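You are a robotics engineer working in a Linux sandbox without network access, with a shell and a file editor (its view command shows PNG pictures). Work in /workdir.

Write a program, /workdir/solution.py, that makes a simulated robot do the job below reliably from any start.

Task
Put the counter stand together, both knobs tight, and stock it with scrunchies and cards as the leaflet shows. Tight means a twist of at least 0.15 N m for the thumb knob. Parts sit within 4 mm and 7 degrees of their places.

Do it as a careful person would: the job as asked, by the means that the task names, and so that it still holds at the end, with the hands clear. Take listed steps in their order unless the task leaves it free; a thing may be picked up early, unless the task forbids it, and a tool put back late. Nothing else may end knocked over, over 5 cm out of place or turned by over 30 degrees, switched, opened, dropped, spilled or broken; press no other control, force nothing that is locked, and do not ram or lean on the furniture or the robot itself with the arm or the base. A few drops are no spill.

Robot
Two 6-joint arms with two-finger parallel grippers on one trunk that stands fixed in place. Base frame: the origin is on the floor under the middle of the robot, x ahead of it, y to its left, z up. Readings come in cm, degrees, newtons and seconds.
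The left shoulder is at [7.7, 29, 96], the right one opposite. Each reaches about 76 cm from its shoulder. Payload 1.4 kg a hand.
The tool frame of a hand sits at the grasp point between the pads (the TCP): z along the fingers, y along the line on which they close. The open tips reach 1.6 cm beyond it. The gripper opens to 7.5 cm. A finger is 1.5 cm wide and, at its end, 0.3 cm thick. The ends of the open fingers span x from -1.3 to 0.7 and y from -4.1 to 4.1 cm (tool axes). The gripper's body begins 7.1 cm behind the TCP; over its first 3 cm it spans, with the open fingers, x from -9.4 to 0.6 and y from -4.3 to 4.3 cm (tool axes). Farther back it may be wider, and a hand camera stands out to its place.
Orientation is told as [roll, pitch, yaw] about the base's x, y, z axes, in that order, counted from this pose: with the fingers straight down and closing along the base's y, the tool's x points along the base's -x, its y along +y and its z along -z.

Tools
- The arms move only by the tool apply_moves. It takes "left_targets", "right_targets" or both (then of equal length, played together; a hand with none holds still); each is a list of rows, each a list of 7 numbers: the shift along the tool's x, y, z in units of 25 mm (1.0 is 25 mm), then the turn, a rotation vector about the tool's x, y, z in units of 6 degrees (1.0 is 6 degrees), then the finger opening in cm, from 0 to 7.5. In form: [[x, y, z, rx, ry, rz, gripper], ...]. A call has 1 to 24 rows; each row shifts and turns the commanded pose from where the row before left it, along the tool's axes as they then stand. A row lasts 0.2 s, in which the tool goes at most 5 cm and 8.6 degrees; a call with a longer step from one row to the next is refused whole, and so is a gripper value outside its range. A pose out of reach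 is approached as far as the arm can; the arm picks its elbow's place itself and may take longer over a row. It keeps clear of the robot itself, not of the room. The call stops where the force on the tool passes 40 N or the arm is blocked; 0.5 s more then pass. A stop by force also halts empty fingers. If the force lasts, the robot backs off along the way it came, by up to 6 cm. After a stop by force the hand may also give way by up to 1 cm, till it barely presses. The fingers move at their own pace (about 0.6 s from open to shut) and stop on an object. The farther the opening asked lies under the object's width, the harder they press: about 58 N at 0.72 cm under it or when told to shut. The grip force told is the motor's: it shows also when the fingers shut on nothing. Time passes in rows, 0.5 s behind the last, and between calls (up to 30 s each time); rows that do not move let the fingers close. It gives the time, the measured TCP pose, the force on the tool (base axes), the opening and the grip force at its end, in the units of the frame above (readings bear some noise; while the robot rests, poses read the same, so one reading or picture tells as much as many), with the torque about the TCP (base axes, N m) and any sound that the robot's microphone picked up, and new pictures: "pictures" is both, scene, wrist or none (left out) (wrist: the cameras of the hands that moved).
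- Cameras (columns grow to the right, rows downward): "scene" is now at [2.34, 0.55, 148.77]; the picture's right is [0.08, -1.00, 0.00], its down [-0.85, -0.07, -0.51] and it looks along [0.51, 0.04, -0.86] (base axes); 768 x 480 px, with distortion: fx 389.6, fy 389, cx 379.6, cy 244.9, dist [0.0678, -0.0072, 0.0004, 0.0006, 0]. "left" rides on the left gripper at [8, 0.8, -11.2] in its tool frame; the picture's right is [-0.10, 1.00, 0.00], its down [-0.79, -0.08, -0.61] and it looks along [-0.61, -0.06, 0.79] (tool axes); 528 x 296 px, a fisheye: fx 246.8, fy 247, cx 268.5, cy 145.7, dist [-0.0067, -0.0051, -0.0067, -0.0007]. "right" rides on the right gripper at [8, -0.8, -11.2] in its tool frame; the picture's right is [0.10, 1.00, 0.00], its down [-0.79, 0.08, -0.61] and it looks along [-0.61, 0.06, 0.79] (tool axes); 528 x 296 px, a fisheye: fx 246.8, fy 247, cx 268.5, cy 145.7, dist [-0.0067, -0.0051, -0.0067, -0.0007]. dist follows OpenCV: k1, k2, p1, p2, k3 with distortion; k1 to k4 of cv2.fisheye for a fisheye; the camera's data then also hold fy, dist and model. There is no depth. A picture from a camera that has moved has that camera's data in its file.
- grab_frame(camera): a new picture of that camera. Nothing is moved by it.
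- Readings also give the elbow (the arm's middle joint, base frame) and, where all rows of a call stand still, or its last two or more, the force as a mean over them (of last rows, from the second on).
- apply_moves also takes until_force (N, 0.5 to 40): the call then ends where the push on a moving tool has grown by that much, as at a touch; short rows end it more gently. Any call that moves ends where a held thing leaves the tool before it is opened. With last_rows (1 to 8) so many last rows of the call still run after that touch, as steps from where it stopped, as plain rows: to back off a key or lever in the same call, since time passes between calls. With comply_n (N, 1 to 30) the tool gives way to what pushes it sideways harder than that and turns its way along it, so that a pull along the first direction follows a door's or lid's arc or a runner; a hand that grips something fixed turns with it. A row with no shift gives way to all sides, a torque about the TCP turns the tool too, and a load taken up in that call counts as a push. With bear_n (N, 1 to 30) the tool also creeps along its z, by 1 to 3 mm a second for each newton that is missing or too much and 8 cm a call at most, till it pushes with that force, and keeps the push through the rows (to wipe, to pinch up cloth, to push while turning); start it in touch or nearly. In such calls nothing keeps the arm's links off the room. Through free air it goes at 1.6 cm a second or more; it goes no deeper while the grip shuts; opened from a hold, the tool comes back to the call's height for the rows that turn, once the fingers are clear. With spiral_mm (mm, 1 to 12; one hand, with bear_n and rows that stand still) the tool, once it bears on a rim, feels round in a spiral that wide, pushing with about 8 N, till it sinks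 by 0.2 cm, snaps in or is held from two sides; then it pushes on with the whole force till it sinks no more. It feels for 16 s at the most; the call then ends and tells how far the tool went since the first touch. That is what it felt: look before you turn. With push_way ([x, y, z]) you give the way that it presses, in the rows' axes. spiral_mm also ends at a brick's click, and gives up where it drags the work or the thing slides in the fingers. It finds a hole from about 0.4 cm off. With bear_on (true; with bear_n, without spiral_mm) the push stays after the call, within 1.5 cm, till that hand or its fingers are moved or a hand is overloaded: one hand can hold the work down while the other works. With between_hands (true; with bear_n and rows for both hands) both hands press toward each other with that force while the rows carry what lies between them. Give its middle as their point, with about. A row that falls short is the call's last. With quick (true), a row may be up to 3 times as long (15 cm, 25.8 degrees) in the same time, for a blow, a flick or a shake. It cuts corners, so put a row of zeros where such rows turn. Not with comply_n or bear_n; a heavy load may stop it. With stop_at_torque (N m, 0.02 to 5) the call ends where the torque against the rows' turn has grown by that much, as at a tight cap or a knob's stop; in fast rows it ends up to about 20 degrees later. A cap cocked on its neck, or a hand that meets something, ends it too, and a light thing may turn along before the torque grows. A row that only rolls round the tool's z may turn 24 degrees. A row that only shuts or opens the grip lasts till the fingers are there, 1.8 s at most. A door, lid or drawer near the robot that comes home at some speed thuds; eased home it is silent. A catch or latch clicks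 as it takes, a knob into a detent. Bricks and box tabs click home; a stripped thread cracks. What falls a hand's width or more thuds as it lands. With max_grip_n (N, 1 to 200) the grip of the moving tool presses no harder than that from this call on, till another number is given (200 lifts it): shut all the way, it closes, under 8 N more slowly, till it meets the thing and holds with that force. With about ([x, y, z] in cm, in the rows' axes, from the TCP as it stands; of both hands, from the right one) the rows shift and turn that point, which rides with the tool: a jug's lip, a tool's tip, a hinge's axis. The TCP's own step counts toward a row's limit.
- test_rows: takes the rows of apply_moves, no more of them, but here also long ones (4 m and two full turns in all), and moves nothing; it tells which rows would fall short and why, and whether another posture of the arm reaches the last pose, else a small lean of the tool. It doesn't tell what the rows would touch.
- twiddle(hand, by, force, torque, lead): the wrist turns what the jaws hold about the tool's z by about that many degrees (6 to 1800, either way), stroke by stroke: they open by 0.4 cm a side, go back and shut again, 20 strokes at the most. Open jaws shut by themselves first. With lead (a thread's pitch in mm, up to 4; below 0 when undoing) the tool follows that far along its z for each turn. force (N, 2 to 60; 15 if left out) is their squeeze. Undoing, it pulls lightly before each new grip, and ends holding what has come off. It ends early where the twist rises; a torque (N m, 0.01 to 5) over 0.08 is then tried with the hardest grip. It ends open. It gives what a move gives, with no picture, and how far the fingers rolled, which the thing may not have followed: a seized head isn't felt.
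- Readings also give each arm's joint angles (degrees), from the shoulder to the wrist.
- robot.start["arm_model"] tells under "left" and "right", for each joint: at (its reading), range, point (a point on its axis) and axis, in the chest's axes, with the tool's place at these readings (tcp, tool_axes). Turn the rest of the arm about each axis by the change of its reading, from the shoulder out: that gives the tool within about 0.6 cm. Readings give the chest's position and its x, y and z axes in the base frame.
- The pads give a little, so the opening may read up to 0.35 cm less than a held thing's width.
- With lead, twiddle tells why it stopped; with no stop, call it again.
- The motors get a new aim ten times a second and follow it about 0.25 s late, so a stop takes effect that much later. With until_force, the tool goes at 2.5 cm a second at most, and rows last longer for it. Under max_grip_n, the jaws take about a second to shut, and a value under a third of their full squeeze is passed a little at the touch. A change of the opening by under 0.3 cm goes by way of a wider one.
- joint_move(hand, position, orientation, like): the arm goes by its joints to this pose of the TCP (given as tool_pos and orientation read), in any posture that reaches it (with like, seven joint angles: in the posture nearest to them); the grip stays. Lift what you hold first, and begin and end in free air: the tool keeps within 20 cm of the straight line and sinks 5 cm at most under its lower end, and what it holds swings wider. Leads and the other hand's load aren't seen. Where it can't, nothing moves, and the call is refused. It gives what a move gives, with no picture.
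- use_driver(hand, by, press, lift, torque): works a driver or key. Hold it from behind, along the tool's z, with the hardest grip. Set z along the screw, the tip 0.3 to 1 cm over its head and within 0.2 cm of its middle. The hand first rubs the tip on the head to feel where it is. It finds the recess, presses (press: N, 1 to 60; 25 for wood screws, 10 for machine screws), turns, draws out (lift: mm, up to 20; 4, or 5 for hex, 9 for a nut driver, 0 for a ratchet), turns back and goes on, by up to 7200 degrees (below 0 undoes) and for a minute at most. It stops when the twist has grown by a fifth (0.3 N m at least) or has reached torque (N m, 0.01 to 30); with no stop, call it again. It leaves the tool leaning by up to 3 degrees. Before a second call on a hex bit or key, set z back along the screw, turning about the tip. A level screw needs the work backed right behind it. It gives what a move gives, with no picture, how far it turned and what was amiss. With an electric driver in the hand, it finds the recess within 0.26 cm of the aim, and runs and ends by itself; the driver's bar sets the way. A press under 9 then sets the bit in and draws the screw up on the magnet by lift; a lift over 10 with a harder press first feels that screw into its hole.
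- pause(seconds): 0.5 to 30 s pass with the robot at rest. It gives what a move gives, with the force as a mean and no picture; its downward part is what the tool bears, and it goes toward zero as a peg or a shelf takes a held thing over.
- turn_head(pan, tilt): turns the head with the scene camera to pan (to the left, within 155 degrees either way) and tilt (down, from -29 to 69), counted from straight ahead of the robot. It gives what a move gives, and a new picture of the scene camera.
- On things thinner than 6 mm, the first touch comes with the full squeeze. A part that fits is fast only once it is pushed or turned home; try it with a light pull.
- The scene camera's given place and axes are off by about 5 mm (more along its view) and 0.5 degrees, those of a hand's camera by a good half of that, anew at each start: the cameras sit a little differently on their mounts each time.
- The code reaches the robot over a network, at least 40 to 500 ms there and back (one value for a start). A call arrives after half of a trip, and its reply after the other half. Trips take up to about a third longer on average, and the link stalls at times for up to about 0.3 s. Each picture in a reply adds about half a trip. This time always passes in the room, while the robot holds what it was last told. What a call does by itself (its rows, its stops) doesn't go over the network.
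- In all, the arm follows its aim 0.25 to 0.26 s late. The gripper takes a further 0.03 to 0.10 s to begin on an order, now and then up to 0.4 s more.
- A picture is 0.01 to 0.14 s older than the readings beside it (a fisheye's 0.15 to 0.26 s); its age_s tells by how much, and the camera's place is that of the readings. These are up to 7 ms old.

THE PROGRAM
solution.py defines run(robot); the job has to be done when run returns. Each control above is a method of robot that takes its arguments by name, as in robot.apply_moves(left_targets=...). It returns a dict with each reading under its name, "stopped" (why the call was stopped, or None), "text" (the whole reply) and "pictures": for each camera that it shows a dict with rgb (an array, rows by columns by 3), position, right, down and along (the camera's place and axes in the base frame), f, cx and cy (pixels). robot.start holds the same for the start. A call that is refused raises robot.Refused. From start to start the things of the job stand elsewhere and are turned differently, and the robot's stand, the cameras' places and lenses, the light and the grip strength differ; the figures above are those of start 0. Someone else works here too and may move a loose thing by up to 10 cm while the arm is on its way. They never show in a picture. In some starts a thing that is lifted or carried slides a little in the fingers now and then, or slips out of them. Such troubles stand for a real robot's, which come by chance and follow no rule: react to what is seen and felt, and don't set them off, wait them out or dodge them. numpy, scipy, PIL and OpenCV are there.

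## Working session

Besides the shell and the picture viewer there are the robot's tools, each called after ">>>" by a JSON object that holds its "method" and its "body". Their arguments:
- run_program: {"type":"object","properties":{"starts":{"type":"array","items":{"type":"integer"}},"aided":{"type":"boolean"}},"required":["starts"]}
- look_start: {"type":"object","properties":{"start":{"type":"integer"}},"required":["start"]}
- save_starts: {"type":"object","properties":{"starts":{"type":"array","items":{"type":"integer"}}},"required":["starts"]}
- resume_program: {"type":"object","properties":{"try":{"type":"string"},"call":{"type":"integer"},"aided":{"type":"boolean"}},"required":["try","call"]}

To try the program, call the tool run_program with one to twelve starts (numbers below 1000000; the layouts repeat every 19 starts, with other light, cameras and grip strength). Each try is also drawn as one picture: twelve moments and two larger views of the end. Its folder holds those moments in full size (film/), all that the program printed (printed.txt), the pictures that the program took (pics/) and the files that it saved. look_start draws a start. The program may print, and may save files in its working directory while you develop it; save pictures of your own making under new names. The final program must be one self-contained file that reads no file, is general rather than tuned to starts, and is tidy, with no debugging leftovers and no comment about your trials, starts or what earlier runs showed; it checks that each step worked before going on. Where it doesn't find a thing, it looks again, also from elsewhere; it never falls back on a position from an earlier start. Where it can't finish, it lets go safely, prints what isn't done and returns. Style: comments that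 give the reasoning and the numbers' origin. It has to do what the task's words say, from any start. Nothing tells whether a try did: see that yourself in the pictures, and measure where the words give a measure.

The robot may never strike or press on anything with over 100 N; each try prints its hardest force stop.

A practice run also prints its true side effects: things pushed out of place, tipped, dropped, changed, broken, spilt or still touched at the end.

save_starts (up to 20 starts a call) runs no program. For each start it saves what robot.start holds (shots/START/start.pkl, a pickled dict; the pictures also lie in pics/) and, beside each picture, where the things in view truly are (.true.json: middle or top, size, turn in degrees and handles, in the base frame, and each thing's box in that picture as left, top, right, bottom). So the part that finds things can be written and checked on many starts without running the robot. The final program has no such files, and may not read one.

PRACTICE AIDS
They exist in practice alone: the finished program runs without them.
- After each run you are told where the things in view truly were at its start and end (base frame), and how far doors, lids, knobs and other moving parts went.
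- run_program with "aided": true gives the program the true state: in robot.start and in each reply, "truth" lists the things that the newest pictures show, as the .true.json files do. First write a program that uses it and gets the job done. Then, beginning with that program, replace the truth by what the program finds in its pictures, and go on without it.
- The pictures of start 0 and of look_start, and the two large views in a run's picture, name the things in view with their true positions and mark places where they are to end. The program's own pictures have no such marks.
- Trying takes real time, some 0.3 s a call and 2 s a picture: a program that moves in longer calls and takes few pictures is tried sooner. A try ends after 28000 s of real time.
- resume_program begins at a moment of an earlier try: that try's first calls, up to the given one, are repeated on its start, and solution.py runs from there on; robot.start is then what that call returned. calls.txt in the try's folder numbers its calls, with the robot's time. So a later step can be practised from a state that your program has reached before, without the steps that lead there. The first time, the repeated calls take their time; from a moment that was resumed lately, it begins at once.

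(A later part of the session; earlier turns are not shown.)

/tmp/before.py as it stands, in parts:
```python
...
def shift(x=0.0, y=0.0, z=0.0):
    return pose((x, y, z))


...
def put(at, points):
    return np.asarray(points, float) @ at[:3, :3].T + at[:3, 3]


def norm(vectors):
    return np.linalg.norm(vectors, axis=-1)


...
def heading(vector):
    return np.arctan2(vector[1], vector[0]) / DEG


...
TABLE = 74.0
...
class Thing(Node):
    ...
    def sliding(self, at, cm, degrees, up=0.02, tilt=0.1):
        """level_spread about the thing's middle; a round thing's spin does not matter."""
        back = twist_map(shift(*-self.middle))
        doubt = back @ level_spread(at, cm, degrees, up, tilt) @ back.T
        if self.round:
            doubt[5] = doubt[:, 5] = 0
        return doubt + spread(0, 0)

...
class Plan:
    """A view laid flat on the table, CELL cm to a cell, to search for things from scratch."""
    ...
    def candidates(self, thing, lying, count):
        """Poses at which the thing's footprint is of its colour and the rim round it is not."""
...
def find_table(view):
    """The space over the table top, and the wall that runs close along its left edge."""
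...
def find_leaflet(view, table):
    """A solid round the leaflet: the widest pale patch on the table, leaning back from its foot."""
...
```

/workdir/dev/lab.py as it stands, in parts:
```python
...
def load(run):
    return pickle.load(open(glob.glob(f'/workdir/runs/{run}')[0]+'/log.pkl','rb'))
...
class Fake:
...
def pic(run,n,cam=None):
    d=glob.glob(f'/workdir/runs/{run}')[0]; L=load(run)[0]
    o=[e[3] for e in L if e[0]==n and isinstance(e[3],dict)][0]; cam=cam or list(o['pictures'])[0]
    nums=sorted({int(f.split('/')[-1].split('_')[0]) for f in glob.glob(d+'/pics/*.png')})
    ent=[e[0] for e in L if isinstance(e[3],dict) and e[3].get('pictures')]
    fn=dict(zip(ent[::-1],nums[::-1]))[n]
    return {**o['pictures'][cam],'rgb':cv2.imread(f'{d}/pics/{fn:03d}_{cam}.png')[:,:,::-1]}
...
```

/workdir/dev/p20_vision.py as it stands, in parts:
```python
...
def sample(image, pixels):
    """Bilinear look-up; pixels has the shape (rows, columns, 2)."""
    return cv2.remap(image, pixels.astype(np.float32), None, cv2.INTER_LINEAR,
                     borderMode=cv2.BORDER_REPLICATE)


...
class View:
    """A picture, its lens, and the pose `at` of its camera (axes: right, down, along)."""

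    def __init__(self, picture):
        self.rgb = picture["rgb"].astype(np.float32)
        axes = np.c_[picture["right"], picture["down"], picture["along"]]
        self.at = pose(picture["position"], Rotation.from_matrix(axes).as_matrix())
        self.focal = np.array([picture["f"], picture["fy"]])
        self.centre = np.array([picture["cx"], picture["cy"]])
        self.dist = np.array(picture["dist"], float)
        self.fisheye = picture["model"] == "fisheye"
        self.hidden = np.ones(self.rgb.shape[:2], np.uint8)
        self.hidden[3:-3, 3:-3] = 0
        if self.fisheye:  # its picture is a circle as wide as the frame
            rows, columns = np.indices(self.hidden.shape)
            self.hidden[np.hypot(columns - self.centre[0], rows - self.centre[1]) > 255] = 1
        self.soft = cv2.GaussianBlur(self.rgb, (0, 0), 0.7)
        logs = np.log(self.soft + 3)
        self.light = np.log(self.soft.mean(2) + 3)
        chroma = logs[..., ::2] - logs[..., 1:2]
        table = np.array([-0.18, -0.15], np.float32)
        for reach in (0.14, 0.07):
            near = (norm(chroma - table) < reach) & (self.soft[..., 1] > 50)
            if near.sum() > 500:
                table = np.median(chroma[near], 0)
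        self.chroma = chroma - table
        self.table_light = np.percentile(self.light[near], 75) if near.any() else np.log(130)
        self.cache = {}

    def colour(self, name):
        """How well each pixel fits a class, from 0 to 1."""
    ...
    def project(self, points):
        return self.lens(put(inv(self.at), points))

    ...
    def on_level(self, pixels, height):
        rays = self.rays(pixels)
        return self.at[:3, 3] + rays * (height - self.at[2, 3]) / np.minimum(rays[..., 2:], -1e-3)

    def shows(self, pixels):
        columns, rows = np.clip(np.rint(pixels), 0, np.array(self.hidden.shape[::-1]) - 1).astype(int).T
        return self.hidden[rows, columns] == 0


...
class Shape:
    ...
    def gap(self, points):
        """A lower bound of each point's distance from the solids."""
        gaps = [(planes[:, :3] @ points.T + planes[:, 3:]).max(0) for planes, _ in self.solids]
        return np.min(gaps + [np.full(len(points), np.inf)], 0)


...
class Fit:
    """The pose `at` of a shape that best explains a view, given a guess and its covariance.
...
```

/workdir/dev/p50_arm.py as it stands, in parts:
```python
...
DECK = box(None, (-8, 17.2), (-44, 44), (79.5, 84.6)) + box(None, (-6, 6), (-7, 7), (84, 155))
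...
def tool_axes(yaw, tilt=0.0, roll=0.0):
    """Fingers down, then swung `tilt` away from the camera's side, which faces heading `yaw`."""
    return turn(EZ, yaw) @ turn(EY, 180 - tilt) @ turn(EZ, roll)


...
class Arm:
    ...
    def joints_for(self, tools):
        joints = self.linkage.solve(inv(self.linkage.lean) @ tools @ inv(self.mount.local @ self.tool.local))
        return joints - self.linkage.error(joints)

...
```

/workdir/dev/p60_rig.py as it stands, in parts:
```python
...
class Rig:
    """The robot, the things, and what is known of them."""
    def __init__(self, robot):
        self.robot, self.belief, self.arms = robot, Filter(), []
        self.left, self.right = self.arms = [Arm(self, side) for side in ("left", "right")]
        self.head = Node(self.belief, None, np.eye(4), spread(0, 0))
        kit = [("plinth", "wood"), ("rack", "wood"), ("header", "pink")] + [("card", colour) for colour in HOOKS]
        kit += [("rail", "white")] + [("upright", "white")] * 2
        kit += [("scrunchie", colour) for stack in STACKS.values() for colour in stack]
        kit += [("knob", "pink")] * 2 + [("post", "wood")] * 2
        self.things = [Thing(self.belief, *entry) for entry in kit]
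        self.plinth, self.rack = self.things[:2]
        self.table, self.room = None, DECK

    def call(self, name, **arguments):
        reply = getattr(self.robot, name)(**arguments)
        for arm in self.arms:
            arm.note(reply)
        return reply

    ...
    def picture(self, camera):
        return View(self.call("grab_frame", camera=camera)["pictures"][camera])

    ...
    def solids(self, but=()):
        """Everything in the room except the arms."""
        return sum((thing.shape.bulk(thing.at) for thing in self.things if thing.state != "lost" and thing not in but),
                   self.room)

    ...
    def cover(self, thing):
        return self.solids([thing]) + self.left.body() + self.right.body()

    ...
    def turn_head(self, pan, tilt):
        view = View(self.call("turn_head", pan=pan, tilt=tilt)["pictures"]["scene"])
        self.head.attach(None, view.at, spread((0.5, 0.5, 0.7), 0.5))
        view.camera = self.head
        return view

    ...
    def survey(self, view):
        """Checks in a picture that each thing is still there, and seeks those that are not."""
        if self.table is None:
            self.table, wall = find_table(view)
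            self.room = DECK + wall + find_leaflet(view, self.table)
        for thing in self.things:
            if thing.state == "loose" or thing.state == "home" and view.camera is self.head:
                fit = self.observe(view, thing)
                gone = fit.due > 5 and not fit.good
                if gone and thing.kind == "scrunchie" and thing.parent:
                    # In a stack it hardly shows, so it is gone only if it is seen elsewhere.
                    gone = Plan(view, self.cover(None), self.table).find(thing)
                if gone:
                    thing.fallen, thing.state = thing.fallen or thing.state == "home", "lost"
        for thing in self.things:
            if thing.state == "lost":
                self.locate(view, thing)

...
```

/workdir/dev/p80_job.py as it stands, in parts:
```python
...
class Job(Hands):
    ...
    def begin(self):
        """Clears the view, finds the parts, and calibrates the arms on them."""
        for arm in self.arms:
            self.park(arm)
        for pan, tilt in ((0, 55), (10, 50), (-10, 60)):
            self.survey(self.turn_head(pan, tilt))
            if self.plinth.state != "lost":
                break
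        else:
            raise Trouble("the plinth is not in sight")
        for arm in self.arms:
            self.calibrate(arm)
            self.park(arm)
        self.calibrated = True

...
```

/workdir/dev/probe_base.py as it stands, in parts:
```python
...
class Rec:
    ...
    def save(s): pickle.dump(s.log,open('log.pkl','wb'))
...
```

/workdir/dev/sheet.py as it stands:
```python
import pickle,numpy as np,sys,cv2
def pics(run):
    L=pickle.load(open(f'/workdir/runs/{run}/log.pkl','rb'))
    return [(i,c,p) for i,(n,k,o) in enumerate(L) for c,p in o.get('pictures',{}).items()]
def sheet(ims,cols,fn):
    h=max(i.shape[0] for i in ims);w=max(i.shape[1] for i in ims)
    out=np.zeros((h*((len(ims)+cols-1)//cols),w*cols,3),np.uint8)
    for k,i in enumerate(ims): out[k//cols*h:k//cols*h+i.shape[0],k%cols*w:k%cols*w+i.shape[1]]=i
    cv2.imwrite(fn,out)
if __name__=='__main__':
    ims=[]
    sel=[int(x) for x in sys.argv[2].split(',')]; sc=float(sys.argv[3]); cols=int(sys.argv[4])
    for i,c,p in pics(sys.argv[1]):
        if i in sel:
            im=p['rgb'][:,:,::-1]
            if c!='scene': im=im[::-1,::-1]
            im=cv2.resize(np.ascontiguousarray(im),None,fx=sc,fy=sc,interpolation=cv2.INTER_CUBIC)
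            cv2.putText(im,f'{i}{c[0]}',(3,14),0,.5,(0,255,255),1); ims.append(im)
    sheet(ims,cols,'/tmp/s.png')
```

```bash
cd /workdir/dev; ls ../runs/051_start129/pics | head -8; cat t_shots.py; ls ../shots | tr '\n' ' '; grep -n -i -B3 -A3 "stop" ../runs/051_start130/calls.txt | cut -c1-260 | head -30; cp $(ls ../runs/051_start129/pics/*scene.png | sed -n 2p) /tmp/s.png
```

```text
000_left.json
000_left.png
000_right.json
000_right.png
000_scene.json
000_scene.png
006_scene.json
006_scene.png
from lab import *
from multiprocessing import Pool
def one(s):
    f=Fake(); f.start=pickle.load(open(f'/workdir/shots/{s}/start.pkl','rb')); r=Rig(f)
    f.turn_head=lambda **k:f.start
    v=r.turn_head(0,0); r.survey(v)
    T=json.load(open(f'/workdir/shots/{s}/pics/000_scene.true.json')); T=T['things'] if isinstance(T,dict) else T
    out=[]
    for t in r.things:
        c=[x for x in T if t.kind in x['name'] and (t.kind not in('card','scrunchie') or t.colour in x['name'])]
        if t.state=='lost':
            if len(c)>=len([u for u in r.things if str(u)==str(t)]): out.append('LOST '+str(t))
        elif c:
            d=min(norm(np.subtract(x['centre'],t.centre)[:2]) for x in c)
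            if d>2.2 and len(c)>=len([u for u in r.things if str(u)==str(t)]): out.append(f'{t} {d:.1f}')
    return s,sum(t.state!='lost' for t in r.things),len(T),out
if __name__=='__main__':
    with Pool(2) as p:
        for o in p.map(one,range(int(sys.argv[1]),int(sys.argv[2]))): print(*o)
0 1 10 100 101 102 103 104 105 106 107 108 109 11 110 111 112 113 114 115 116 117 118 119 12 13 14 15 16 17 18 2 3 4 5 6 7 8 9 
```

View /tmp/s.png

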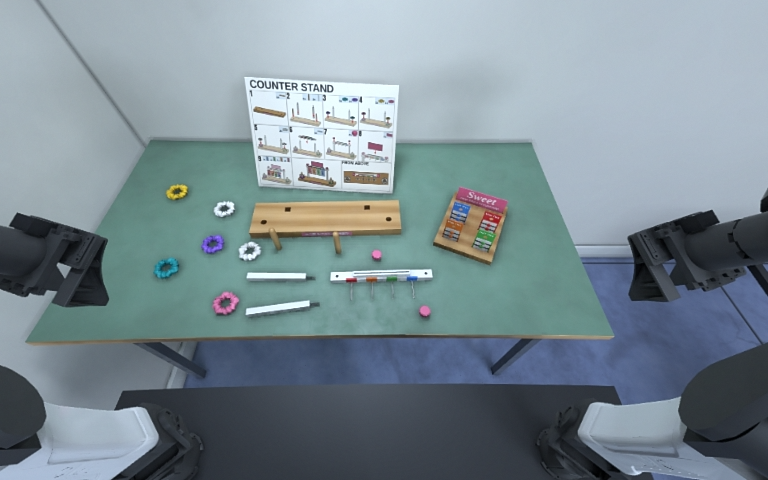

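```bash
cd /workdir/dev; cat ../runs/051_start129/pics/006_scene.json | head -c 600; echo; head -8 ../runs/051_start130/calls.txt | cut -c1-200; ls ../runs/051_start130
```

```text
{"position": [2.81, 0.01, 149.27], "right": [0.0005, -1.0, 0.0], "down": [-0.8192, -0.0004, -0.5735], "along": [0.5735, 0.0003, -0.8192], "f": 330.2, "cx": 379.6, "cy": 244.9, "fy": 329.6, "dist": [0.0678, -0.0072, 0.0004, 0.0006, 0], "model": "radial", "age_s": 0.044}
1 1.5 s turn_head
2 8.3 s joint_move
3 12.9 s apply_moves
4 13.4 s grab_frame
5 17.2 s apply_moves
6 17.7 s grab_frame
7 23.8 s apply_moves
8 24.2 s grab_frame
calls.txt
film
film.png
pics
printed.txt
solution.py
```

>>> {"method": "save_starts", "body": {"starts": [129,200,201,202,203,204,205,206,207,208,209,210,211,212,213,214,215,216,217,218]}}

```text
shots/129: start.pkl, pics/000_scene.true.json, pics/000_right.true.json, pics/000_left.true.json
shots/200: start.pkl, pics/000_scene.true.json, pics/000_right.true.json, pics/000_left.true.json
shots/201: start.pkl, pics/000_scene.true.json, pics/000_right.true.json, pics/000_left.true.json
shots/202: start.pkl, pics/000_scene.true.json, pics/000_right.true.json, pics/000_left.true.json
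shots/203: start.pkl, pics/000_scene.true.json, pics/000_right.true.json, pics/000_left.true.json
shots/204: start.pkl, pics/000_scene.true.json, pics/000_right.true.json, pics/000_left.true.json
shots/205: start.pkl, pics/000_scene.true.json, pics/000_right.true.json, pics/000_left.true.json
shots/206: start.pkl, pics/000_scene.true.json, pics/000_right.true.json, pics/000_left.true.json
shots/207: start.pkl, pics/000_scene.true.json, pics/000_right.true.json, pics/000_left.true.json
shots/208: start.pkl, pics/000_scene.true.json, pics/000_right.true.json, pics/000_left.true.json
shots/209: start.pkl, pics/000_scene.true.json, pics/000_right.true.json, pics/000_left.true.json
shots/210: start.pkl, pics/000_scene.true.json, pics/000_right.true.json, pics/000_left.true.json
shots/211: start.pkl, pics/000_scene.true.json, pics/000_right.true.json, pics/000_left.true.json
shots/212: start.pkl, pics/000_scene.true.json, pics/000_right.true.json, pics/000_left.true.json
shots/213: start.pkl, pics/000_scene.true.json, pics/000_right.true.json, pics/000_left.true.json
shots/214: start.pkl, pics/000_scene.true.json, pics/000_right.true.json, pics/000_left.true.json
shots/215: start.pkl, pics/000_scene.true.json, pics/000_right.true.json, pics/000_left.true.json
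shots/216: start.pkl, pics/000_scene.true.json, pics/000_right.true.json, pics/000_left.true.json
shots/217: start.pkl, pics/000_scene.true.json, pics/000_right.true.json, pics/000_left.true.json
shots/218: start.pkl, pics/000_scene.true.json, pics/000_right.true.json, pics/000_left.true.json
```

```bash
cd /workdir/dev; cat >> lab.py <<'E'
def filepic(f):
    return {**json.load(open(f[:-4]+'.json')),'rgb':cv2.imread(f)[:,:,::-1]}
E
cat > t_129.py <<'E'
from lab import *
f=Fake(); f.start=pickle.load(open('/workdir/shots/129/start.pkl','rb')); r=Rig(f)
for a in r.arms: a.linkage.read=a.joints_for(shift(27,46*a.sign,102)@tool_axes(-20*a.sign,24))
p=filepic('/workdir/runs/051_start129/pics/006_scene.png'); f.turn_head=lambda **k:{'pictures':{'scene':p}}
v=r.turn_head(0,0); r.survey(v)
print([(str(t),t.state) for t in r.things if t.state=='lost'])
print(r.room.solids[-1][1])
pl=Plan(v,r.cover(r.plinth),r.table); t=r.plinth
for sc,g in pl.candidates(t,t.rests[0],4):
    fit=Fit(v,t.shape,g,t.sliding(g,.6,2),pl.cover); print(sc,g[:2,3],heading(g[:,0]),fit.match,fit.due,pl.cover.gap(put(fit.at,[t.middle])))
print(sample(v.chroma,np.array([[[300,218],[360,218],[470,250],[340,195],[450,160]]])))
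im=np.vstack([np.hstack([v.colour('wood'),v.colour('table')]),np.hstack([v.colour('white'),pl.unknown])])
cv2.imwrite('/tmp/s.png',cv2.resize(im*255,None,fx=.7,fy=.7))
E
python3 t_129.py; OMP_NUM_THREADS=1 timeout 500 python3 t_shots.py 200 219
```

```text
[('wood plinth', 'lost'), ('wood rack', 'lost'), ('pink header', 'lost'), ('red card', 'lost'), ('orange card', 'lost'), ('green card', 'lost'), ('blue card', 'lost'), ('white rail', 'lost'), ('white upright', 'lost'), ('white upright', 'lost'), ('purple scrunchie', 'lost'), ('pink scrunchie', 'lost'), ('white scrunchie', 'lost'), ('teal scrunchie', 'lost'), ('white scrunchie', 'lost'), ('pink knob', 'lost'), ('pink knob', 'lost'), ('wood post', 'lost'), ('wood post', 'lost')]
[[ 82.8  48.4 102. ]
 [ 90.8  48.4  74. ]
 [ 68.   48.8  74. ]
 [ 80.   48.8 102. ]
 [ 88.   48.8  74. ]
 [ 67.6  47.6  74. ]
 [ 79.6  47.6 102. ]
 [ 82.8  47.6 102. ]
 [ 90.8  47.6  74. ]]
[[[ 0.34 -0.21]
  [ 0.35 -0.21]
  [ 0.34 -0.21]
  [-0.09  0.01]
  [-0.12  0.01]]]
200 12 16 ['LOST pink header', 'LOST white rail']
201 12 16 ['wood plinth 9.6', 'LOST pink header', 'white rail 33.8']
202 12 16 ['LOST pink header', 'LOST white rail']
203 18 16 ['white rail 2.8']
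204 16 16 ['white rail 2.7']
205 20 16 []
206 20 16 ['white rail 2.8']
207 18 16 ['white rail 3.6']
208 9 16 ['LOST pink header', 'white rail 3.0']
209 13 16 ['LOST pink header', 'white rail 2.5']
210 20 16 ['white rail 3.4']
211 16 16 []
212 12 16 ['LOST pink header', 'white rail 36.2']
213 16 16 ['white rail 2.4']
214 18 16 ['white rail 2.7']
215 18 16 ['white rail 3.5', 'white upright 2.4', 'white upright 2.6']
216 17 16 ['white rail 2.8']
217 17 16 ['white rail 3.1']
218 20 16 ['white rail 2.8'][ WARN:0@3.037] global loadsave.cpp:1063 imwrite_ Unsupported depth image for selected encoder is fallbacked to CV_8U.
```

View /tmp/s.png

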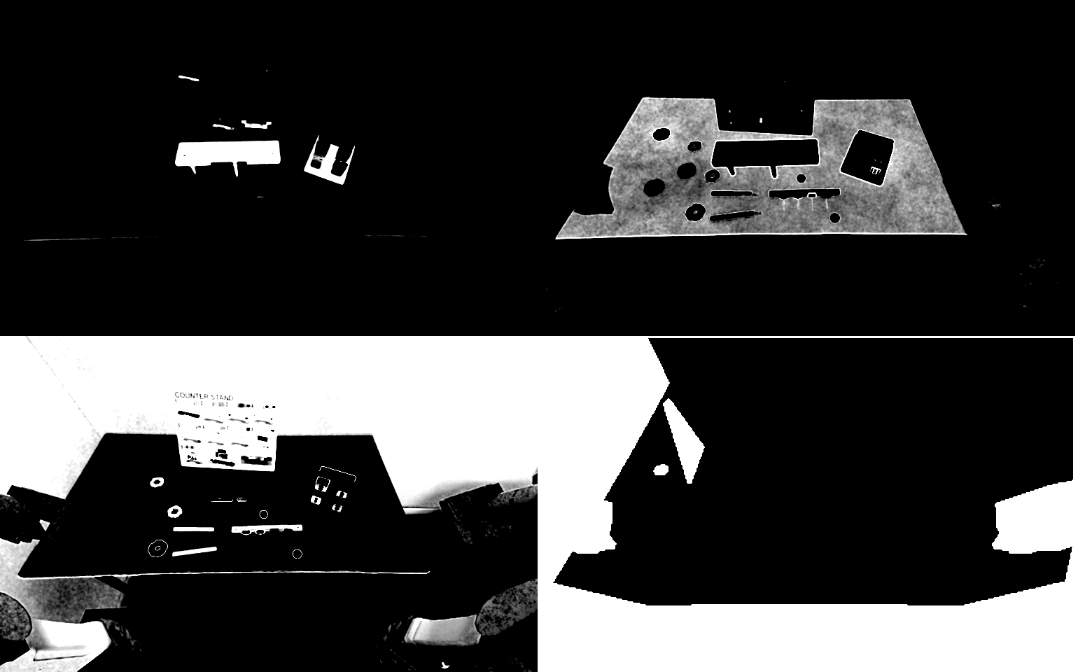

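```bash
cd /workdir/dev; cat > t_cast.py <<'E'
from lab import *
def mode(c,seed=None):
    H,xe,ye=np.histogram2d(*c.T,bins=60,range=[(-.6,.3),(-.6,.3)]); H=cv2.GaussianBlur(H,(0,0),1.5)
    i,j=np.unravel_index(H.argmax(),H.shape); m=np.array([xe[i],ye[j]])
    for _ in range(3): m=np.median(c[norm(c-m)<.07],0)
    return m
def one(f):
    v=View(filepic(f)); logs=np.log(v.soft+3); c=logs[...,::2]-logs[...,1:2]; ref=(c-v.chroma)[0,0]
    px=np.argwhere(v.hidden[::4,::4]==0)[:,::-1]*4; g=v.on_level(px,TABLE); on=(g[:,0]>33)&(g[:,0]<70)&(abs(g[:,1])<50)&(v.soft[px[:,1],px[:,0],1]>70)
    if on.sum()<50: return ref,ref*np.nan,0
    cc=c[px[on,1],px[on,0]]; m=mode(cc)
    return ref,m,(norm(cc-m)<.07).mean()
if __name__=='__main__':
  R=[]
  dirs={int(d.split('start')[-1]):d for d in sorted(glob.glob('/workdir/runs/0[345]*')) if glob.glob(d+'/pics/000_left.png')}
  dirs.update({int(d.split('/')[-1]):d for d in glob.glob('/workdir/shots/*')})
  for s,d in sorted(dirs.items()):
    for k,cam in enumerate(('scene','left','right')):
        ref,m,share=one(f'{d}/pics/000_{cam}.png'); R.append((s,k,*ref,*m,share))
  R=np.array(R); np.save('/tmp/cast.npy',R); print(len(R))
  for k in range(3): print(k,np.nanpercentile(R[R[:,1]==k][:,4:],[0,2,10,50,90,98,100],axis=0).T)
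  print(R[~(norm(R[:,2:4]-R[:,4:6])<.015)])
E
OMP_NUM_THREADS=1 timeout 550 python3 t_cast.py
```

```text
447
0 [[-0.29 -0.24 -0.21 -0.17 -0.12 -0.1  -0.07]
 [-0.25 -0.23 -0.21 -0.16 -0.1  -0.08 -0.03]
 [ 0.45  0.48  0.52  0.62  0.71  0.73  0.76]]
1 [[-0.26 -0.24 -0.21 -0.17 -0.12 -0.1  -0.06]
 [-0.25 -0.24 -0.21 -0.16 -0.11 -0.07 -0.06]
 [ 0.58  0.61  0.63  0.68  0.74  0.78  0.81]]
2 [[-0.26 -0.24 -0.21 -0.17 -0.12 -0.1  -0.07]
 [-0.25 -0.23 -0.21 -0.16 -0.1  -0.08 -0.06]
 [ 0.45  0.46  0.58  0.64  0.78  0.83  0.85]]
[[  0.     0.    -0.2   -0.18  -0.18  -0.17   0.58]
 [  1.     0.    -0.15  -0.16  -0.13  -0.14   0.69]
 [  6.     0.    -0.13  -0.2   -0.11  -0.19   0.62]
 [ 13.     0.    -0.19  -0.21  -0.17  -0.2    0.62]
 [ 15.     0.    -0.22  -0.1   -0.2   -0.09   0.73]
 [ 19.     0.    -0.17  -0.21  -0.15  -0.2    0.59]
 [ 25.     0.    -0.14  -0.23  -0.12  -0.22   0.63]
 [ 26.     0.    -0.13  -0.17  -0.12  -0.16   0.62]
 [ 30.     0.    -0.19  -0.16  -0.16  -0.14   0.6 ]
 [ 31.     0.    -0.18  -0.14  -0.16  -0.13   0.52]
 [ 35.     0.    -0.14  -0.16  -0.13  -0.15   0.76]
 [ 43.     0.    -0.14  -0.23  -0.12  -0.22   0.63]
 [ 48.     0.    -0.12  -0.2   -0.11  -0.19   0.55]
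 [ 51.     0.    -0.17  -0.14  -0.15  -0.13   0.62]
 [ 68.     0.    -0.23  -0.15  -0.21  -0.13   0.61]
 [ 73.     0.    -0.19  -0.13  -0.18  -0.12   0.71]
 [ 76.     0.    -0.12  -0.19  -0.11  -0.19   0.56]
 [ 85.     0.    -0.18  -0.19  -0.17  -0.18   0.64]
 [ 87.     0.    -0.11  -0.17  -0.09  -0.16   0.58]
 [ 88.     0.    -0.17  -0.19  -0.16  -0.18   0.52]
 [ 89.     0.    -0.16  -0.21  -0.15  -0.19   0.63]
 [ 95.     0.    -0.14  -0.24  -0.12  -0.23   0.56]
 [102.     0.    -0.18  -0.18  -0.17  -0.17   0.62]
 [104.     0.    -0.15  -0.19  -0.14  -0.18   0.65]
 [106.     0.    -0.12  -0.18  -0.11  -0.17   0.57]
 [111.     0.    -0.19  -0.15  -0.18  -0.14   0.71]
 [114.     0.    -0.15  -0.22  -0.13  -0.21   0.55]
 [115.     0.    -0.21  -0.14  -0.19  -0.13   0.66]
 [117.     0.    -0.2   -0.08  -0.18  -0.08   0.6 ]
 [121.     0.    -0.16  -0.15  -0.14  -0.14   0.65]
 [123.     0.    -0.14  -0.18  -0.12  -0.17   0.67]
 [129.     0.    -0.24  -0.03  -0.29  -0.03   0.71]
 [202.     0.    -0.18  -0.15  -0.16  -0.14   0.54]
 [204.     0.    -0.17  -0.15  -0.15  -0.14   0.62]
 [206.     0.    -0.14  -0.15  -0.13  -0.13   0.73]
 [210.     0.    -0.17  -0.2   -0.16  -0.19   0.72]]
```

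```bash
cd /workdir/dev; grep -n "View(" p*.py tail_dev.py replay.py | cut -c1-170; ./E <<'E'
sub('''    """A picture, its lens, and the pose `at` of its camera (axes: right, down, along)."""

    def __init__(self, picture):''','''    """A picture, its lens, and the pose `at` of its camera (axes: right, down, along).

    `table` is about the colour that this camera gives the table top, if that is known yet.
    """

    def __init__(self, picture, table=None):''')
sub('''        table = np.array([-0.18, -0.15], np.float32)
''','''        if table is None:  # the commonest colour over the middle of the table
            pixels = self.project(list(itertools.product(range(34, 70, 2), range(-50, 51, 2), [TABLE])))
            counts = self.shows(pixels) & (sample(self.soft, pixels[None])[0, :, 1] > 70)
            hues = sample(chroma, pixels[None])[0]
            table = hues[(norm(hues[:, None] - hues[counts]) < 0.04).sum(1).argmax()]
''')
sub('''        self.chroma = chroma - table
''','''        self.table_colour, self.chroma = table, chroma - table
''')
sub('''        self.table, self.room = None, DECK
''','''        self.table, self.room = None, DECK
        self.table_colours = {camera: View(picture).table_colour for camera, picture in robot.start["pictures"].items()}
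''')
sub('''        return View(self.call("grab_frame", camera=camera)["pictures"][camera])''','''        return View(self.call("grab_frame", camera=camera)["pictures"][camera], self.table_colours[camera])''')
sub('''View(self.call("turn_head", pan=pan, tilt=tilt)["pictures"]["scene"])''','''View(self.call("turn_head", pan=pan, tilt=tilt)["pictures"]["scene"], self.table_colours["scene"])''')
sub('''            self.survey(self.turn_head(pan, tilt))
''','''            view = self.turn_head(pan, tilt)
            self.table, wall = find_table(view)
            self.room = DECK + wall + find_leaflet(view, self.table)
            self.survey(view)
''')
sub('''        if self.table is None:
            self.table, wall = find_table(view)
            self.room = DECK + wall + find_leaflet(view, self.table)
''','')
E
sed -i 's/v=r.turn_head(0,0); r.survey(v)/v=r.turn_head(0,0); r.table,w=find_table(v); r.room=DECK+w+find_leaflet(v,r.table); r.survey(v)/' t_129.py t_shots.py; python3 t_129.py 2>&1 | head -30
```

```text
p50_arm.py:139:        self.bracket = inv(self.reading) @ View(rig.robot.start["pictures"][side]).at
p60_rig.py:41:        return View(self.call("grab_frame", camera=camera)["pictures"][camera])
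p60_rig.py:96:        view = View(self.call("turn_head", pan=pan, tilt=tilt)["pictures"]["scene"])
[ WARN:0@5.618] global loadsave.cpp:1063 imwrite_ Unsupported depth image for selected encoder is fallbacked to CV_8U.
[]
[[ 86.8  40.8  74. ]
 [ 98.8  40.8 102. ]
 [106.8  40.8  74. ]
 [ 78.   38.   74. ]
 [ 90.   38.  102. ]
 [ 75.2   2.8  74. ]
 [ 87.2   2.8 102. ]
 [ 75.2  -3.6  74. ]
 [ 87.2  -3.6 102. ]
 [ 86.8  -4.8  74. ]
 [ 98.8  -4.8 102. ]
 [106.8  -4.8  74. ]]
0.8321395 [64.  15.2] 0.0 0.9194349042350306 185.8949116313615 [10.72]
0.8321395 [64.  15.2] 180.0 0.7894270104003341 186.22502011383781 [10.72]
0.51073873 [64.  27.2] 0.0 0.47352734013751285 177.57656140517784 [8.35]
0.51073873 [64.  27.2] 180.0 0.49541739482452457 177.26583976842582 [8.36]
0.50450605 [64.4  3.2] 0.0 0.5111387082052059 174.42406384563424 [10.52]
0.50450605 [64.4  3.2] 180.0 0.510189232991707 174.74113533862547 [10.52]
0.30322474 [63.6 39.2] 0.0 0.3329428679755163 187.14581764833986 [6.39]
0.30322474 [63.6 39.2] 180.0 0.28777364652860676 186.87197609947955 [5.72]
[[[ 0.44 -0.23]
  [ 0.45 -0.23]
  [ 0.45 -0.23]
  [ 0.01 -0.01]
  [-0.02 -0.01]]]
```

>>> {"method": "save_starts", "body": {"starts": [219,220,221,222,223,224,225,226,227,228,229,230,231,232,233,234,235,236,237,238]}}

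```text
shots/219: start.pkl, pics/000_scene.true.json, pics/000_right.true.json, pics/000_left.true.json
shots/220: start.pkl, pics/000_scene.true.json, pics/000_right.true.json, pics/000_left.true.json
shots/221: start.pkl, pics/000_scene.true.json, pics/000_right.true.json, pics/000_left.true.json
shots/222: start.pkl, pics/000_scene.true.json, pics/000_right.true.json, pics/000_left.true.json
shots/223: start.pkl, pics/000_scene.true.json, pics/000_right.true.json, pics/000_left.true.json
shots/224: start.pkl, pics/000_scene.true.json, pics/000_right.true.json, pics/000_left.true.json
shots/225: start.pkl, pics/000_scene.true.json, pics/000_right.true.json, pics/000_left.true.json
shots/226: start.pkl, pics/000_scene.true.json, pics/000_right.true.json, pics/000_left.true.json
shots/227: start.pkl, pics/000_scene.true.json, pics/000_right.true.json, pics/000_left.true.json
shots/228: start.pkl, pics/000_scene.true.json, pics/000_right.true.json, pics/000_left.true.json
shots/229: start.pkl, pics/000_scene.true.json, pics/000_right.true.json, pics/000_left.true.json
shots/230: start.pkl, pics/000_scene.true.json, pics/000_right.true.json, pics/000_left.true.json
shots/231: start.pkl, pics/000_scene.true.json, pics/000_right.true.json, pics/000_left.true.json
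shots/232: start.pkl, pics/000_scene.true.json, pics/000_right.true.json, pics/000_left.true.json
shots/233: start.pkl, pics/000_scene.true.json, pics/000_right.true.json, pics/000_left.true.json
shots/234: start.pkl, pics/000_scene.true.json, pics/000_right.true.json, pics/000_left.true.json
shots/235: start.pkl, pics/000_scene.true.json, pics/000_right.true.json, pics/000_left.true.json
shots/236: start.pkl, pics/000_scene.true.json, pics/000_right.true.json, pics/000_left.true.json
shots/237: start.pkl, pics/000_scene.true.json, pics/000_right.true.json, pics/000_left.true.json
shots/238: start.pkl, pics/000_scene.true.json, pics/000_right.true.json, pics/000_left.true.json
```

>>> {"method": "save_starts", "body": {"starts": [239,240,241,242,243,244,245,246,247,248,249,250,251,252,253,254,255,256,257,258]}}

```text
shots/239: start.pkl, pics/000_scene.true.json, pics/000_right.true.json, pics/000_left.true.json
shots/240: start.pkl, pics/000_scene.true.json, pics/000_right.true.json, pics/000_left.true.json
shots/241: start.pkl, pics/000_scene.true.json, pics/000_right.true.json, pics/000_left.true.json
shots/242: start.pkl, pics/000_scene.true.json, pics/000_right.true.json, pics/000_left.true.json
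shots/243: start.pkl, pics/000_scene.true.json, pics/000_right.true.json, pics/000_left.true.json
shots/244: start.pkl, pics/000_scene.true.json, pics/000_right.true.json, pics/000_left.true.json
shots/245: start.pkl, pics/000_scene.true.json, pics/000_right.true.json, pics/000_left.true.json
shots/246: start.pkl, pics/000_scene.true.json, pics/000_right.true.json, pics/000_left.true.json
shots/247: start.pkl, pics/000_scene.true.json, pics/000_right.true.json, pics/000_left.true.json
shots/248: start.pkl, pics/000_scene.true.json, pics/000_right.true.json, pics/000_left.true.json
shots/249: start.pkl, pics/000_scene.true.json, pics/000_right.true.json, pics/000_left.true.json
shots/250: start.pkl, pics/000_scene.true.json, pics/000_right.true.json, pics/000_left.true.json
shots/251: start.pkl, pics/000_scene.true.json, pics/000_right.true.json, pics/000_left.true.json
shots/252: start.pkl, pics/000_scene.true.json, pics/000_right.true.json, pics/000_left.true.json
shots/253: start.pkl, pics/000_scene.true.json, pics/000_right.true.json, pics/000_left.true.json
shots/254: start.pkl, pics/000_scene.true.json, pics/000_right.true.json, pics/000_left.true.json
shots/255: start.pkl, pics/000_scene.true.json, pics/000_right.true.json, pics/000_left.true.json
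shots/256: start.pkl, pics/000_scene.true.json, pics/000_right.true.json, pics/000_left.true.json
shots/257: start.pkl, pics/000_scene.true.json, pics/000_right.true.json, pics/000_left.true.json
shots/258: start.pkl, pics/000_scene.true.json, pics/000_right.true.json, pics/000_left.true.json
```

>>> {"method": "save_starts", "body": {"starts": [259,260,261,262,263,264,265,266,267,268,269,270,271,272,273,274,275,276,277,278]}}

```text
shots/259: start.pkl, pics/000_scene.true.json, pics/000_right.true.json, pics/000_left.true.json
shots/260: start.pkl, pics/000_scene.true.json, pics/000_right.true.json, pics/000_left.true.json
shots/261: start.pkl, pics/000_scene.true.json, pics/000_right.true.json, pics/000_left.true.json
shots/262: start.pkl, pics/000_scene.true.json, pics/000_right.true.json, pics/000_left.true.json
shots/263: start.pkl, pics/000_scene.true.json, pics/000_right.true.json, pics/000_left.true.json
shots/264: start.pkl, pics/000_scene.true.json, pics/000_right.true.json, pics/000_left.true.json
shots/265: start.pkl, pics/000_scene.true.json, pics/000_right.true.json, pics/000_left.true.json
shots/266: start.pkl, pics/000_scene.true.json, pics/000_right.true.json, pics/000_left.true.json
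shots/267: start.pkl, pics/000_scene.true.json, pics/000_right.true.json, pics/000_left.true.json
shots/268: start.pkl, pics/000_scene.true.json, pics/000_right.true.json, pics/000_left.true.json
shots/269: start.pkl, pics/000_scene.true.json, pics/000_right.true.json, pics/000_left.true.json
shots/270: start.pkl, pics/000_scene.true.json, pics/000_right.true.json, pics/000_left.true.json
shots/271: start.pkl, pics/000_scene.true.json, pics/000_right.true.json, pics/000_left.true.json
shots/272: start.pkl, pics/000_scene.true.json, pics/000_right.true.json, pics/000_left.true.json
shots/273: start.pkl, pics/000_scene.true.json, pics/000_right.true.json, pics/000_left.true.json
shots/274: start.pkl, pics/000_scene.true.json, pics/000_right.true.json, pics/000_left.true.json
shots/275: start.pkl, pics/000_scene.true.json, pics/000_right.true.json, pics/000_left.true.json
shots/276: start.pkl, pics/000_scene.true.json, pics/000_right.true.json, pics/000_left.true.json
shots/277: start.pkl, pics/000_scene.true.json, pics/000_right.true.json, pics/000_left.true.json
shots/278: start.pkl, pics/000_scene.true.json, pics/000_right.true.json, pics/000_left.true.json
```

>>> {"method": "save_starts", "body": {"starts": [279,280,281,282,283,284,285,286,287,288,289,290,291,292,293,294,295,296,297,298]}}

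```text
shots/279: start.pkl, pics/000_scene.true.json, pics/000_right.true.json, pics/000_left.true.json
shots/280: start.pkl, pics/000_scene.true.json, pics/000_right.true.json, pics/000_left.true.json
shots/281: start.pkl, pics/000_scene.true.json, pics/000_right.true.json, pics/000_left.true.json
shots/282: start.pkl, pics/000_scene.true.json, pics/000_right.true.json, pics/000_left.true.json
shots/283: start.pkl, pics/000_scene.true.json, pics/000_right.true.json, pics/000_left.true.json
shots/284: start.pkl, pics/000_scene.true.json, pics/000_right.true.json, pics/000_left.true.json
shots/285: start.pkl, pics/000_scene.true.json, pics/000_right.true.json, pics/000_left.true.json
shots/286: start.pkl, pics/000_scene.true.json, pics/000_right.true.json, pics/000_left.true.json
shots/287: start.pkl, pics/000_scene.true.json, pics/000_right.true.json, pics/000_left.true.json
shots/288: start.pkl, pics/000_scene.true.json, pics/000_right.true.json, pics/000_left.true.json
shots/289: start.pkl, pics/000_scene.true.json, pics/000_right.true.json, pics/000_left.true.json
shots/290: start.pkl, pics/000_scene.true.json, pics/000_right.true.json, pics/000_left.true.json
shots/291: start.pkl, pics/000_scene.true.json, pics/000_right.true.json, pics/000_left.true.json
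shots/292: start.pkl, pics/000_scene.true.json, pics/000_right.true.json, pics/000_left.true.json
shots/293: start.pkl, pics/000_scene.true.json, pics/000_right.true.json, pics/000_left.true.json
shots/294: start.pkl, pics/000_scene.true.json, pics/000_right.true.json, pics/000_left.true.json
shots/295: start.pkl, pics/000_scene.true.json, pics/000_right.true.json, pics/000_left.true.json
shots/296: start.pkl, pics/000_scene.true.json, pics/000_right.true.json, pics/000_left.true.json
shots/297: start.pkl, pics/000_scene.true.json, pics/000_right.true.json, pics/000_left.true.json
shots/298: start.pkl, pics/000_scene.true.json, pics/000_right.true.json, pics/000_left.true.json
```

```bash
cd /workdir; ls; cd dev; ls; wc -l p*.py; cat build.py | head -80
```

```text
dev
pics
runs
shots
solution.py
start0
D
E
a_.py
ba.py
ba1.0.pkl
ba2.2.pkl
ba4.pkl
build.py
cache
cal13.pkl
calls.py
cand.py
e1.py
e10.py
e11.py
e12.py
e13.py
e14.py
e15.py
e2.py
e3.py
e4.py
e5.py
e6.py
e7.py
e8.py
e9.py
ed.py
ends.py
final_051.py.txt
fr.py
heads.py
knobs.py
lab.py
layouts.pkl
lint.py
old_parts.py
p10_geom.py
p20_vision.py
p30_parts.py
p40_world.py
p50_arm.py
p60_rig.py
p70_hands.py
p80_job.py
probe_base.py
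replay.py
rings.py
s1.py
s2.py
sheet.py
show.py
sim.py
t_129.py
t_cal.py
t_cal2.py
t_cal3.py
t_cards.py
t_cast.py
t_dev.py
t_green.py
t_held.py
t_jump.py
t_l2.py
t_lying.py
t_moved.py
t_patch.py
t_peck.py
t_peck2.py
t_present.py
t_rail.py
t_settle.py
t_shots.py
t_slid.py
t_st.py
t_stray.py
t_stray2.py
t_stroke.py
t_survey.py
t_tip.py
tail_dev.py
    89 p10_geom.py
   378 p20_vision.py
    85 p30_parts.py
   285 p40_world.py
   430 p50_arm.py
   213 p60_rig.py
   237 p70_hands.py
   738 p80_job.py
    65 probe_base.py
  2520 total
#!/usr/bin/env python3
"""build.py final | dev [exp.py] [015.2:315 ...]"""
import sys,glob,base64,zlib,pickle
src=''.join(open(f).read().rstrip('\n')+'\n\n\n' for f in sorted(glob.glob('/workdir/dev/p[0-9][0-9]_*.py'))).rstrip('\n')+'\n'
a=sys.argv[1:]
if a[0]!='final':
    src+=open('/workdir/dev/tail_dev.py').read(); R=[]
    for x in a[1:]:
        if x.endswith('.py'): src+=open('/workdir/dev/'+x).read(); continue
        run,n=x.split(':'); d='/workdir/runs/'+run.replace('.','_start')
        o=[e[3] for e in pickle.load(open(d+'/log.pkl','rb'))[0] if e[0]<=int(n) and isinstance(e[3],dict) and 'left_tool_pos' in e[3]][-1]
        R.append((list(o['left_tool_pos'])+list(o['right_tool_pos']),int(n),base64.b64encode(zlib.compress(open(f'{d}/ck{n}.pkl','rb').read()))))
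    if R: src+=f"\nRESUME={R!r}\n"
else:
    import re
    src=re.sub(r'(?m)^ +(dbg|hook|checkpoint)\(.*\n','',src); src=re.sub(r'\n{4,}','\n\n\n',src)
compile(src,'solution.py','exec')
open('/workdir/solution.py','w').write(src); print(len(src.split('\n')),'lines')
```

```bash
cd /workdir/dev; cat t_cast.py; echo ------; cat t_shots.py; ls /workdir/shots | wc -l
```

```text
from lab import *
def mode(c,seed=None):
    H,xe,ye=np.histogram2d(*c.T,bins=60,range=[(-.6,.3),(-.6,.3)]); H=cv2.GaussianBlur(H,(0,0),1.5)
    i,j=np.unravel_index(H.argmax(),H.shape); m=np.array([xe[i],ye[j]])
    for _ in range(3): m=np.median(c[norm(c-m)<.07],0)
    return m
def one(f):
    v=View(filepic(f)); logs=np.log(v.soft+3); c=logs[...,::2]-logs[...,1:2]; ref=(c-v.chroma)[0,0]
    px=np.argwhere(v.hidden[::4,::4]==0)[:,::-1]*4; g=v.on_level(px,TABLE); on=(g[:,0]>33)&(g[:,0]<70)&(abs(g[:,1])<50)&(v.soft[px[:,1],px[:,0],1]>70)
    if on.sum()<50: return ref,ref*np.nan,0
    cc=c[px[on,1],px[on,0]]; m=mode(cc)
    return ref,m,(norm(cc-m)<.07).mean()
if __name__=='__main__':
  R=[]
  dirs={int(d.split('start')[-1]):d for d in sorted(glob.glob('/workdir/runs/0[345]*')) if glob.glob(d+'/pics/000_left.png')}
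  dirs.update({int(d.split('/')[-1]):d for d in glob.glob('/workdir/shots/*')})
  for s,d in sorted(dirs.items()):
    for k,cam in enumerate(('scene','left','right')):
        ref,m,share=one(f'{d}/pics/000_{cam}.png'); R.append((s,k,*ref,*m,share))
  R=np.array(R); np.save('/tmp/cast.npy',R); print(len(R))
  for k in range(3): print(k,np.nanpercentile(R[R[:,1]==k][:,4:],[0,2,10,50,90,98,100],axis=0).T)
  print(R[~(norm(R[:,2:4]-R[:,4:6])<.015)])
------
from lab import *
from multiprocessing import Pool
def one(s):
    f=Fake(); f.start=pickle.load(open(f'/workdir/shots/{s}/start.pkl','rb')); r=Rig(f)
    f.turn_head=lambda **k:f.start
    v=r.turn_head(0,0); r.table,w=find_table(v); r.room=DECK+w+find_leaflet(v,r.table); r.survey(v)
    T=json.load(open(f'/workdir/shots/{s}/pics/000_scene.true.json')); T=T['things'] if isinstance(T,dict) else T
    out=[]
    for t in r.things:
        c=[x for x in T if t.kind in x['name'] and (t.kind not in('card','scrunchie') or t.colour in x['name'])]
        if t.state=='lost':
            if len(c)>=len([u for u in r.things if str(u)==str(t)]): out.append('LOST '+str(t))
        elif c:
            d=min(norm(np.subtract(x['centre'],t.centre)[:2]) for x in c)
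            if d>2.2 and len(c)>=len([u for u in r.things if str(u)==str(t)]): out.append(f'{t} {d:.1f}')
    return s,sum(t.state!='lost' for t in r.things),len(T),out
if __name__=='__main__':
    with Pool(2) as p:
        for o in p.map(one,range(int(sys.argv[1]),int(sys.argv[2]))): print(*o)
139
```

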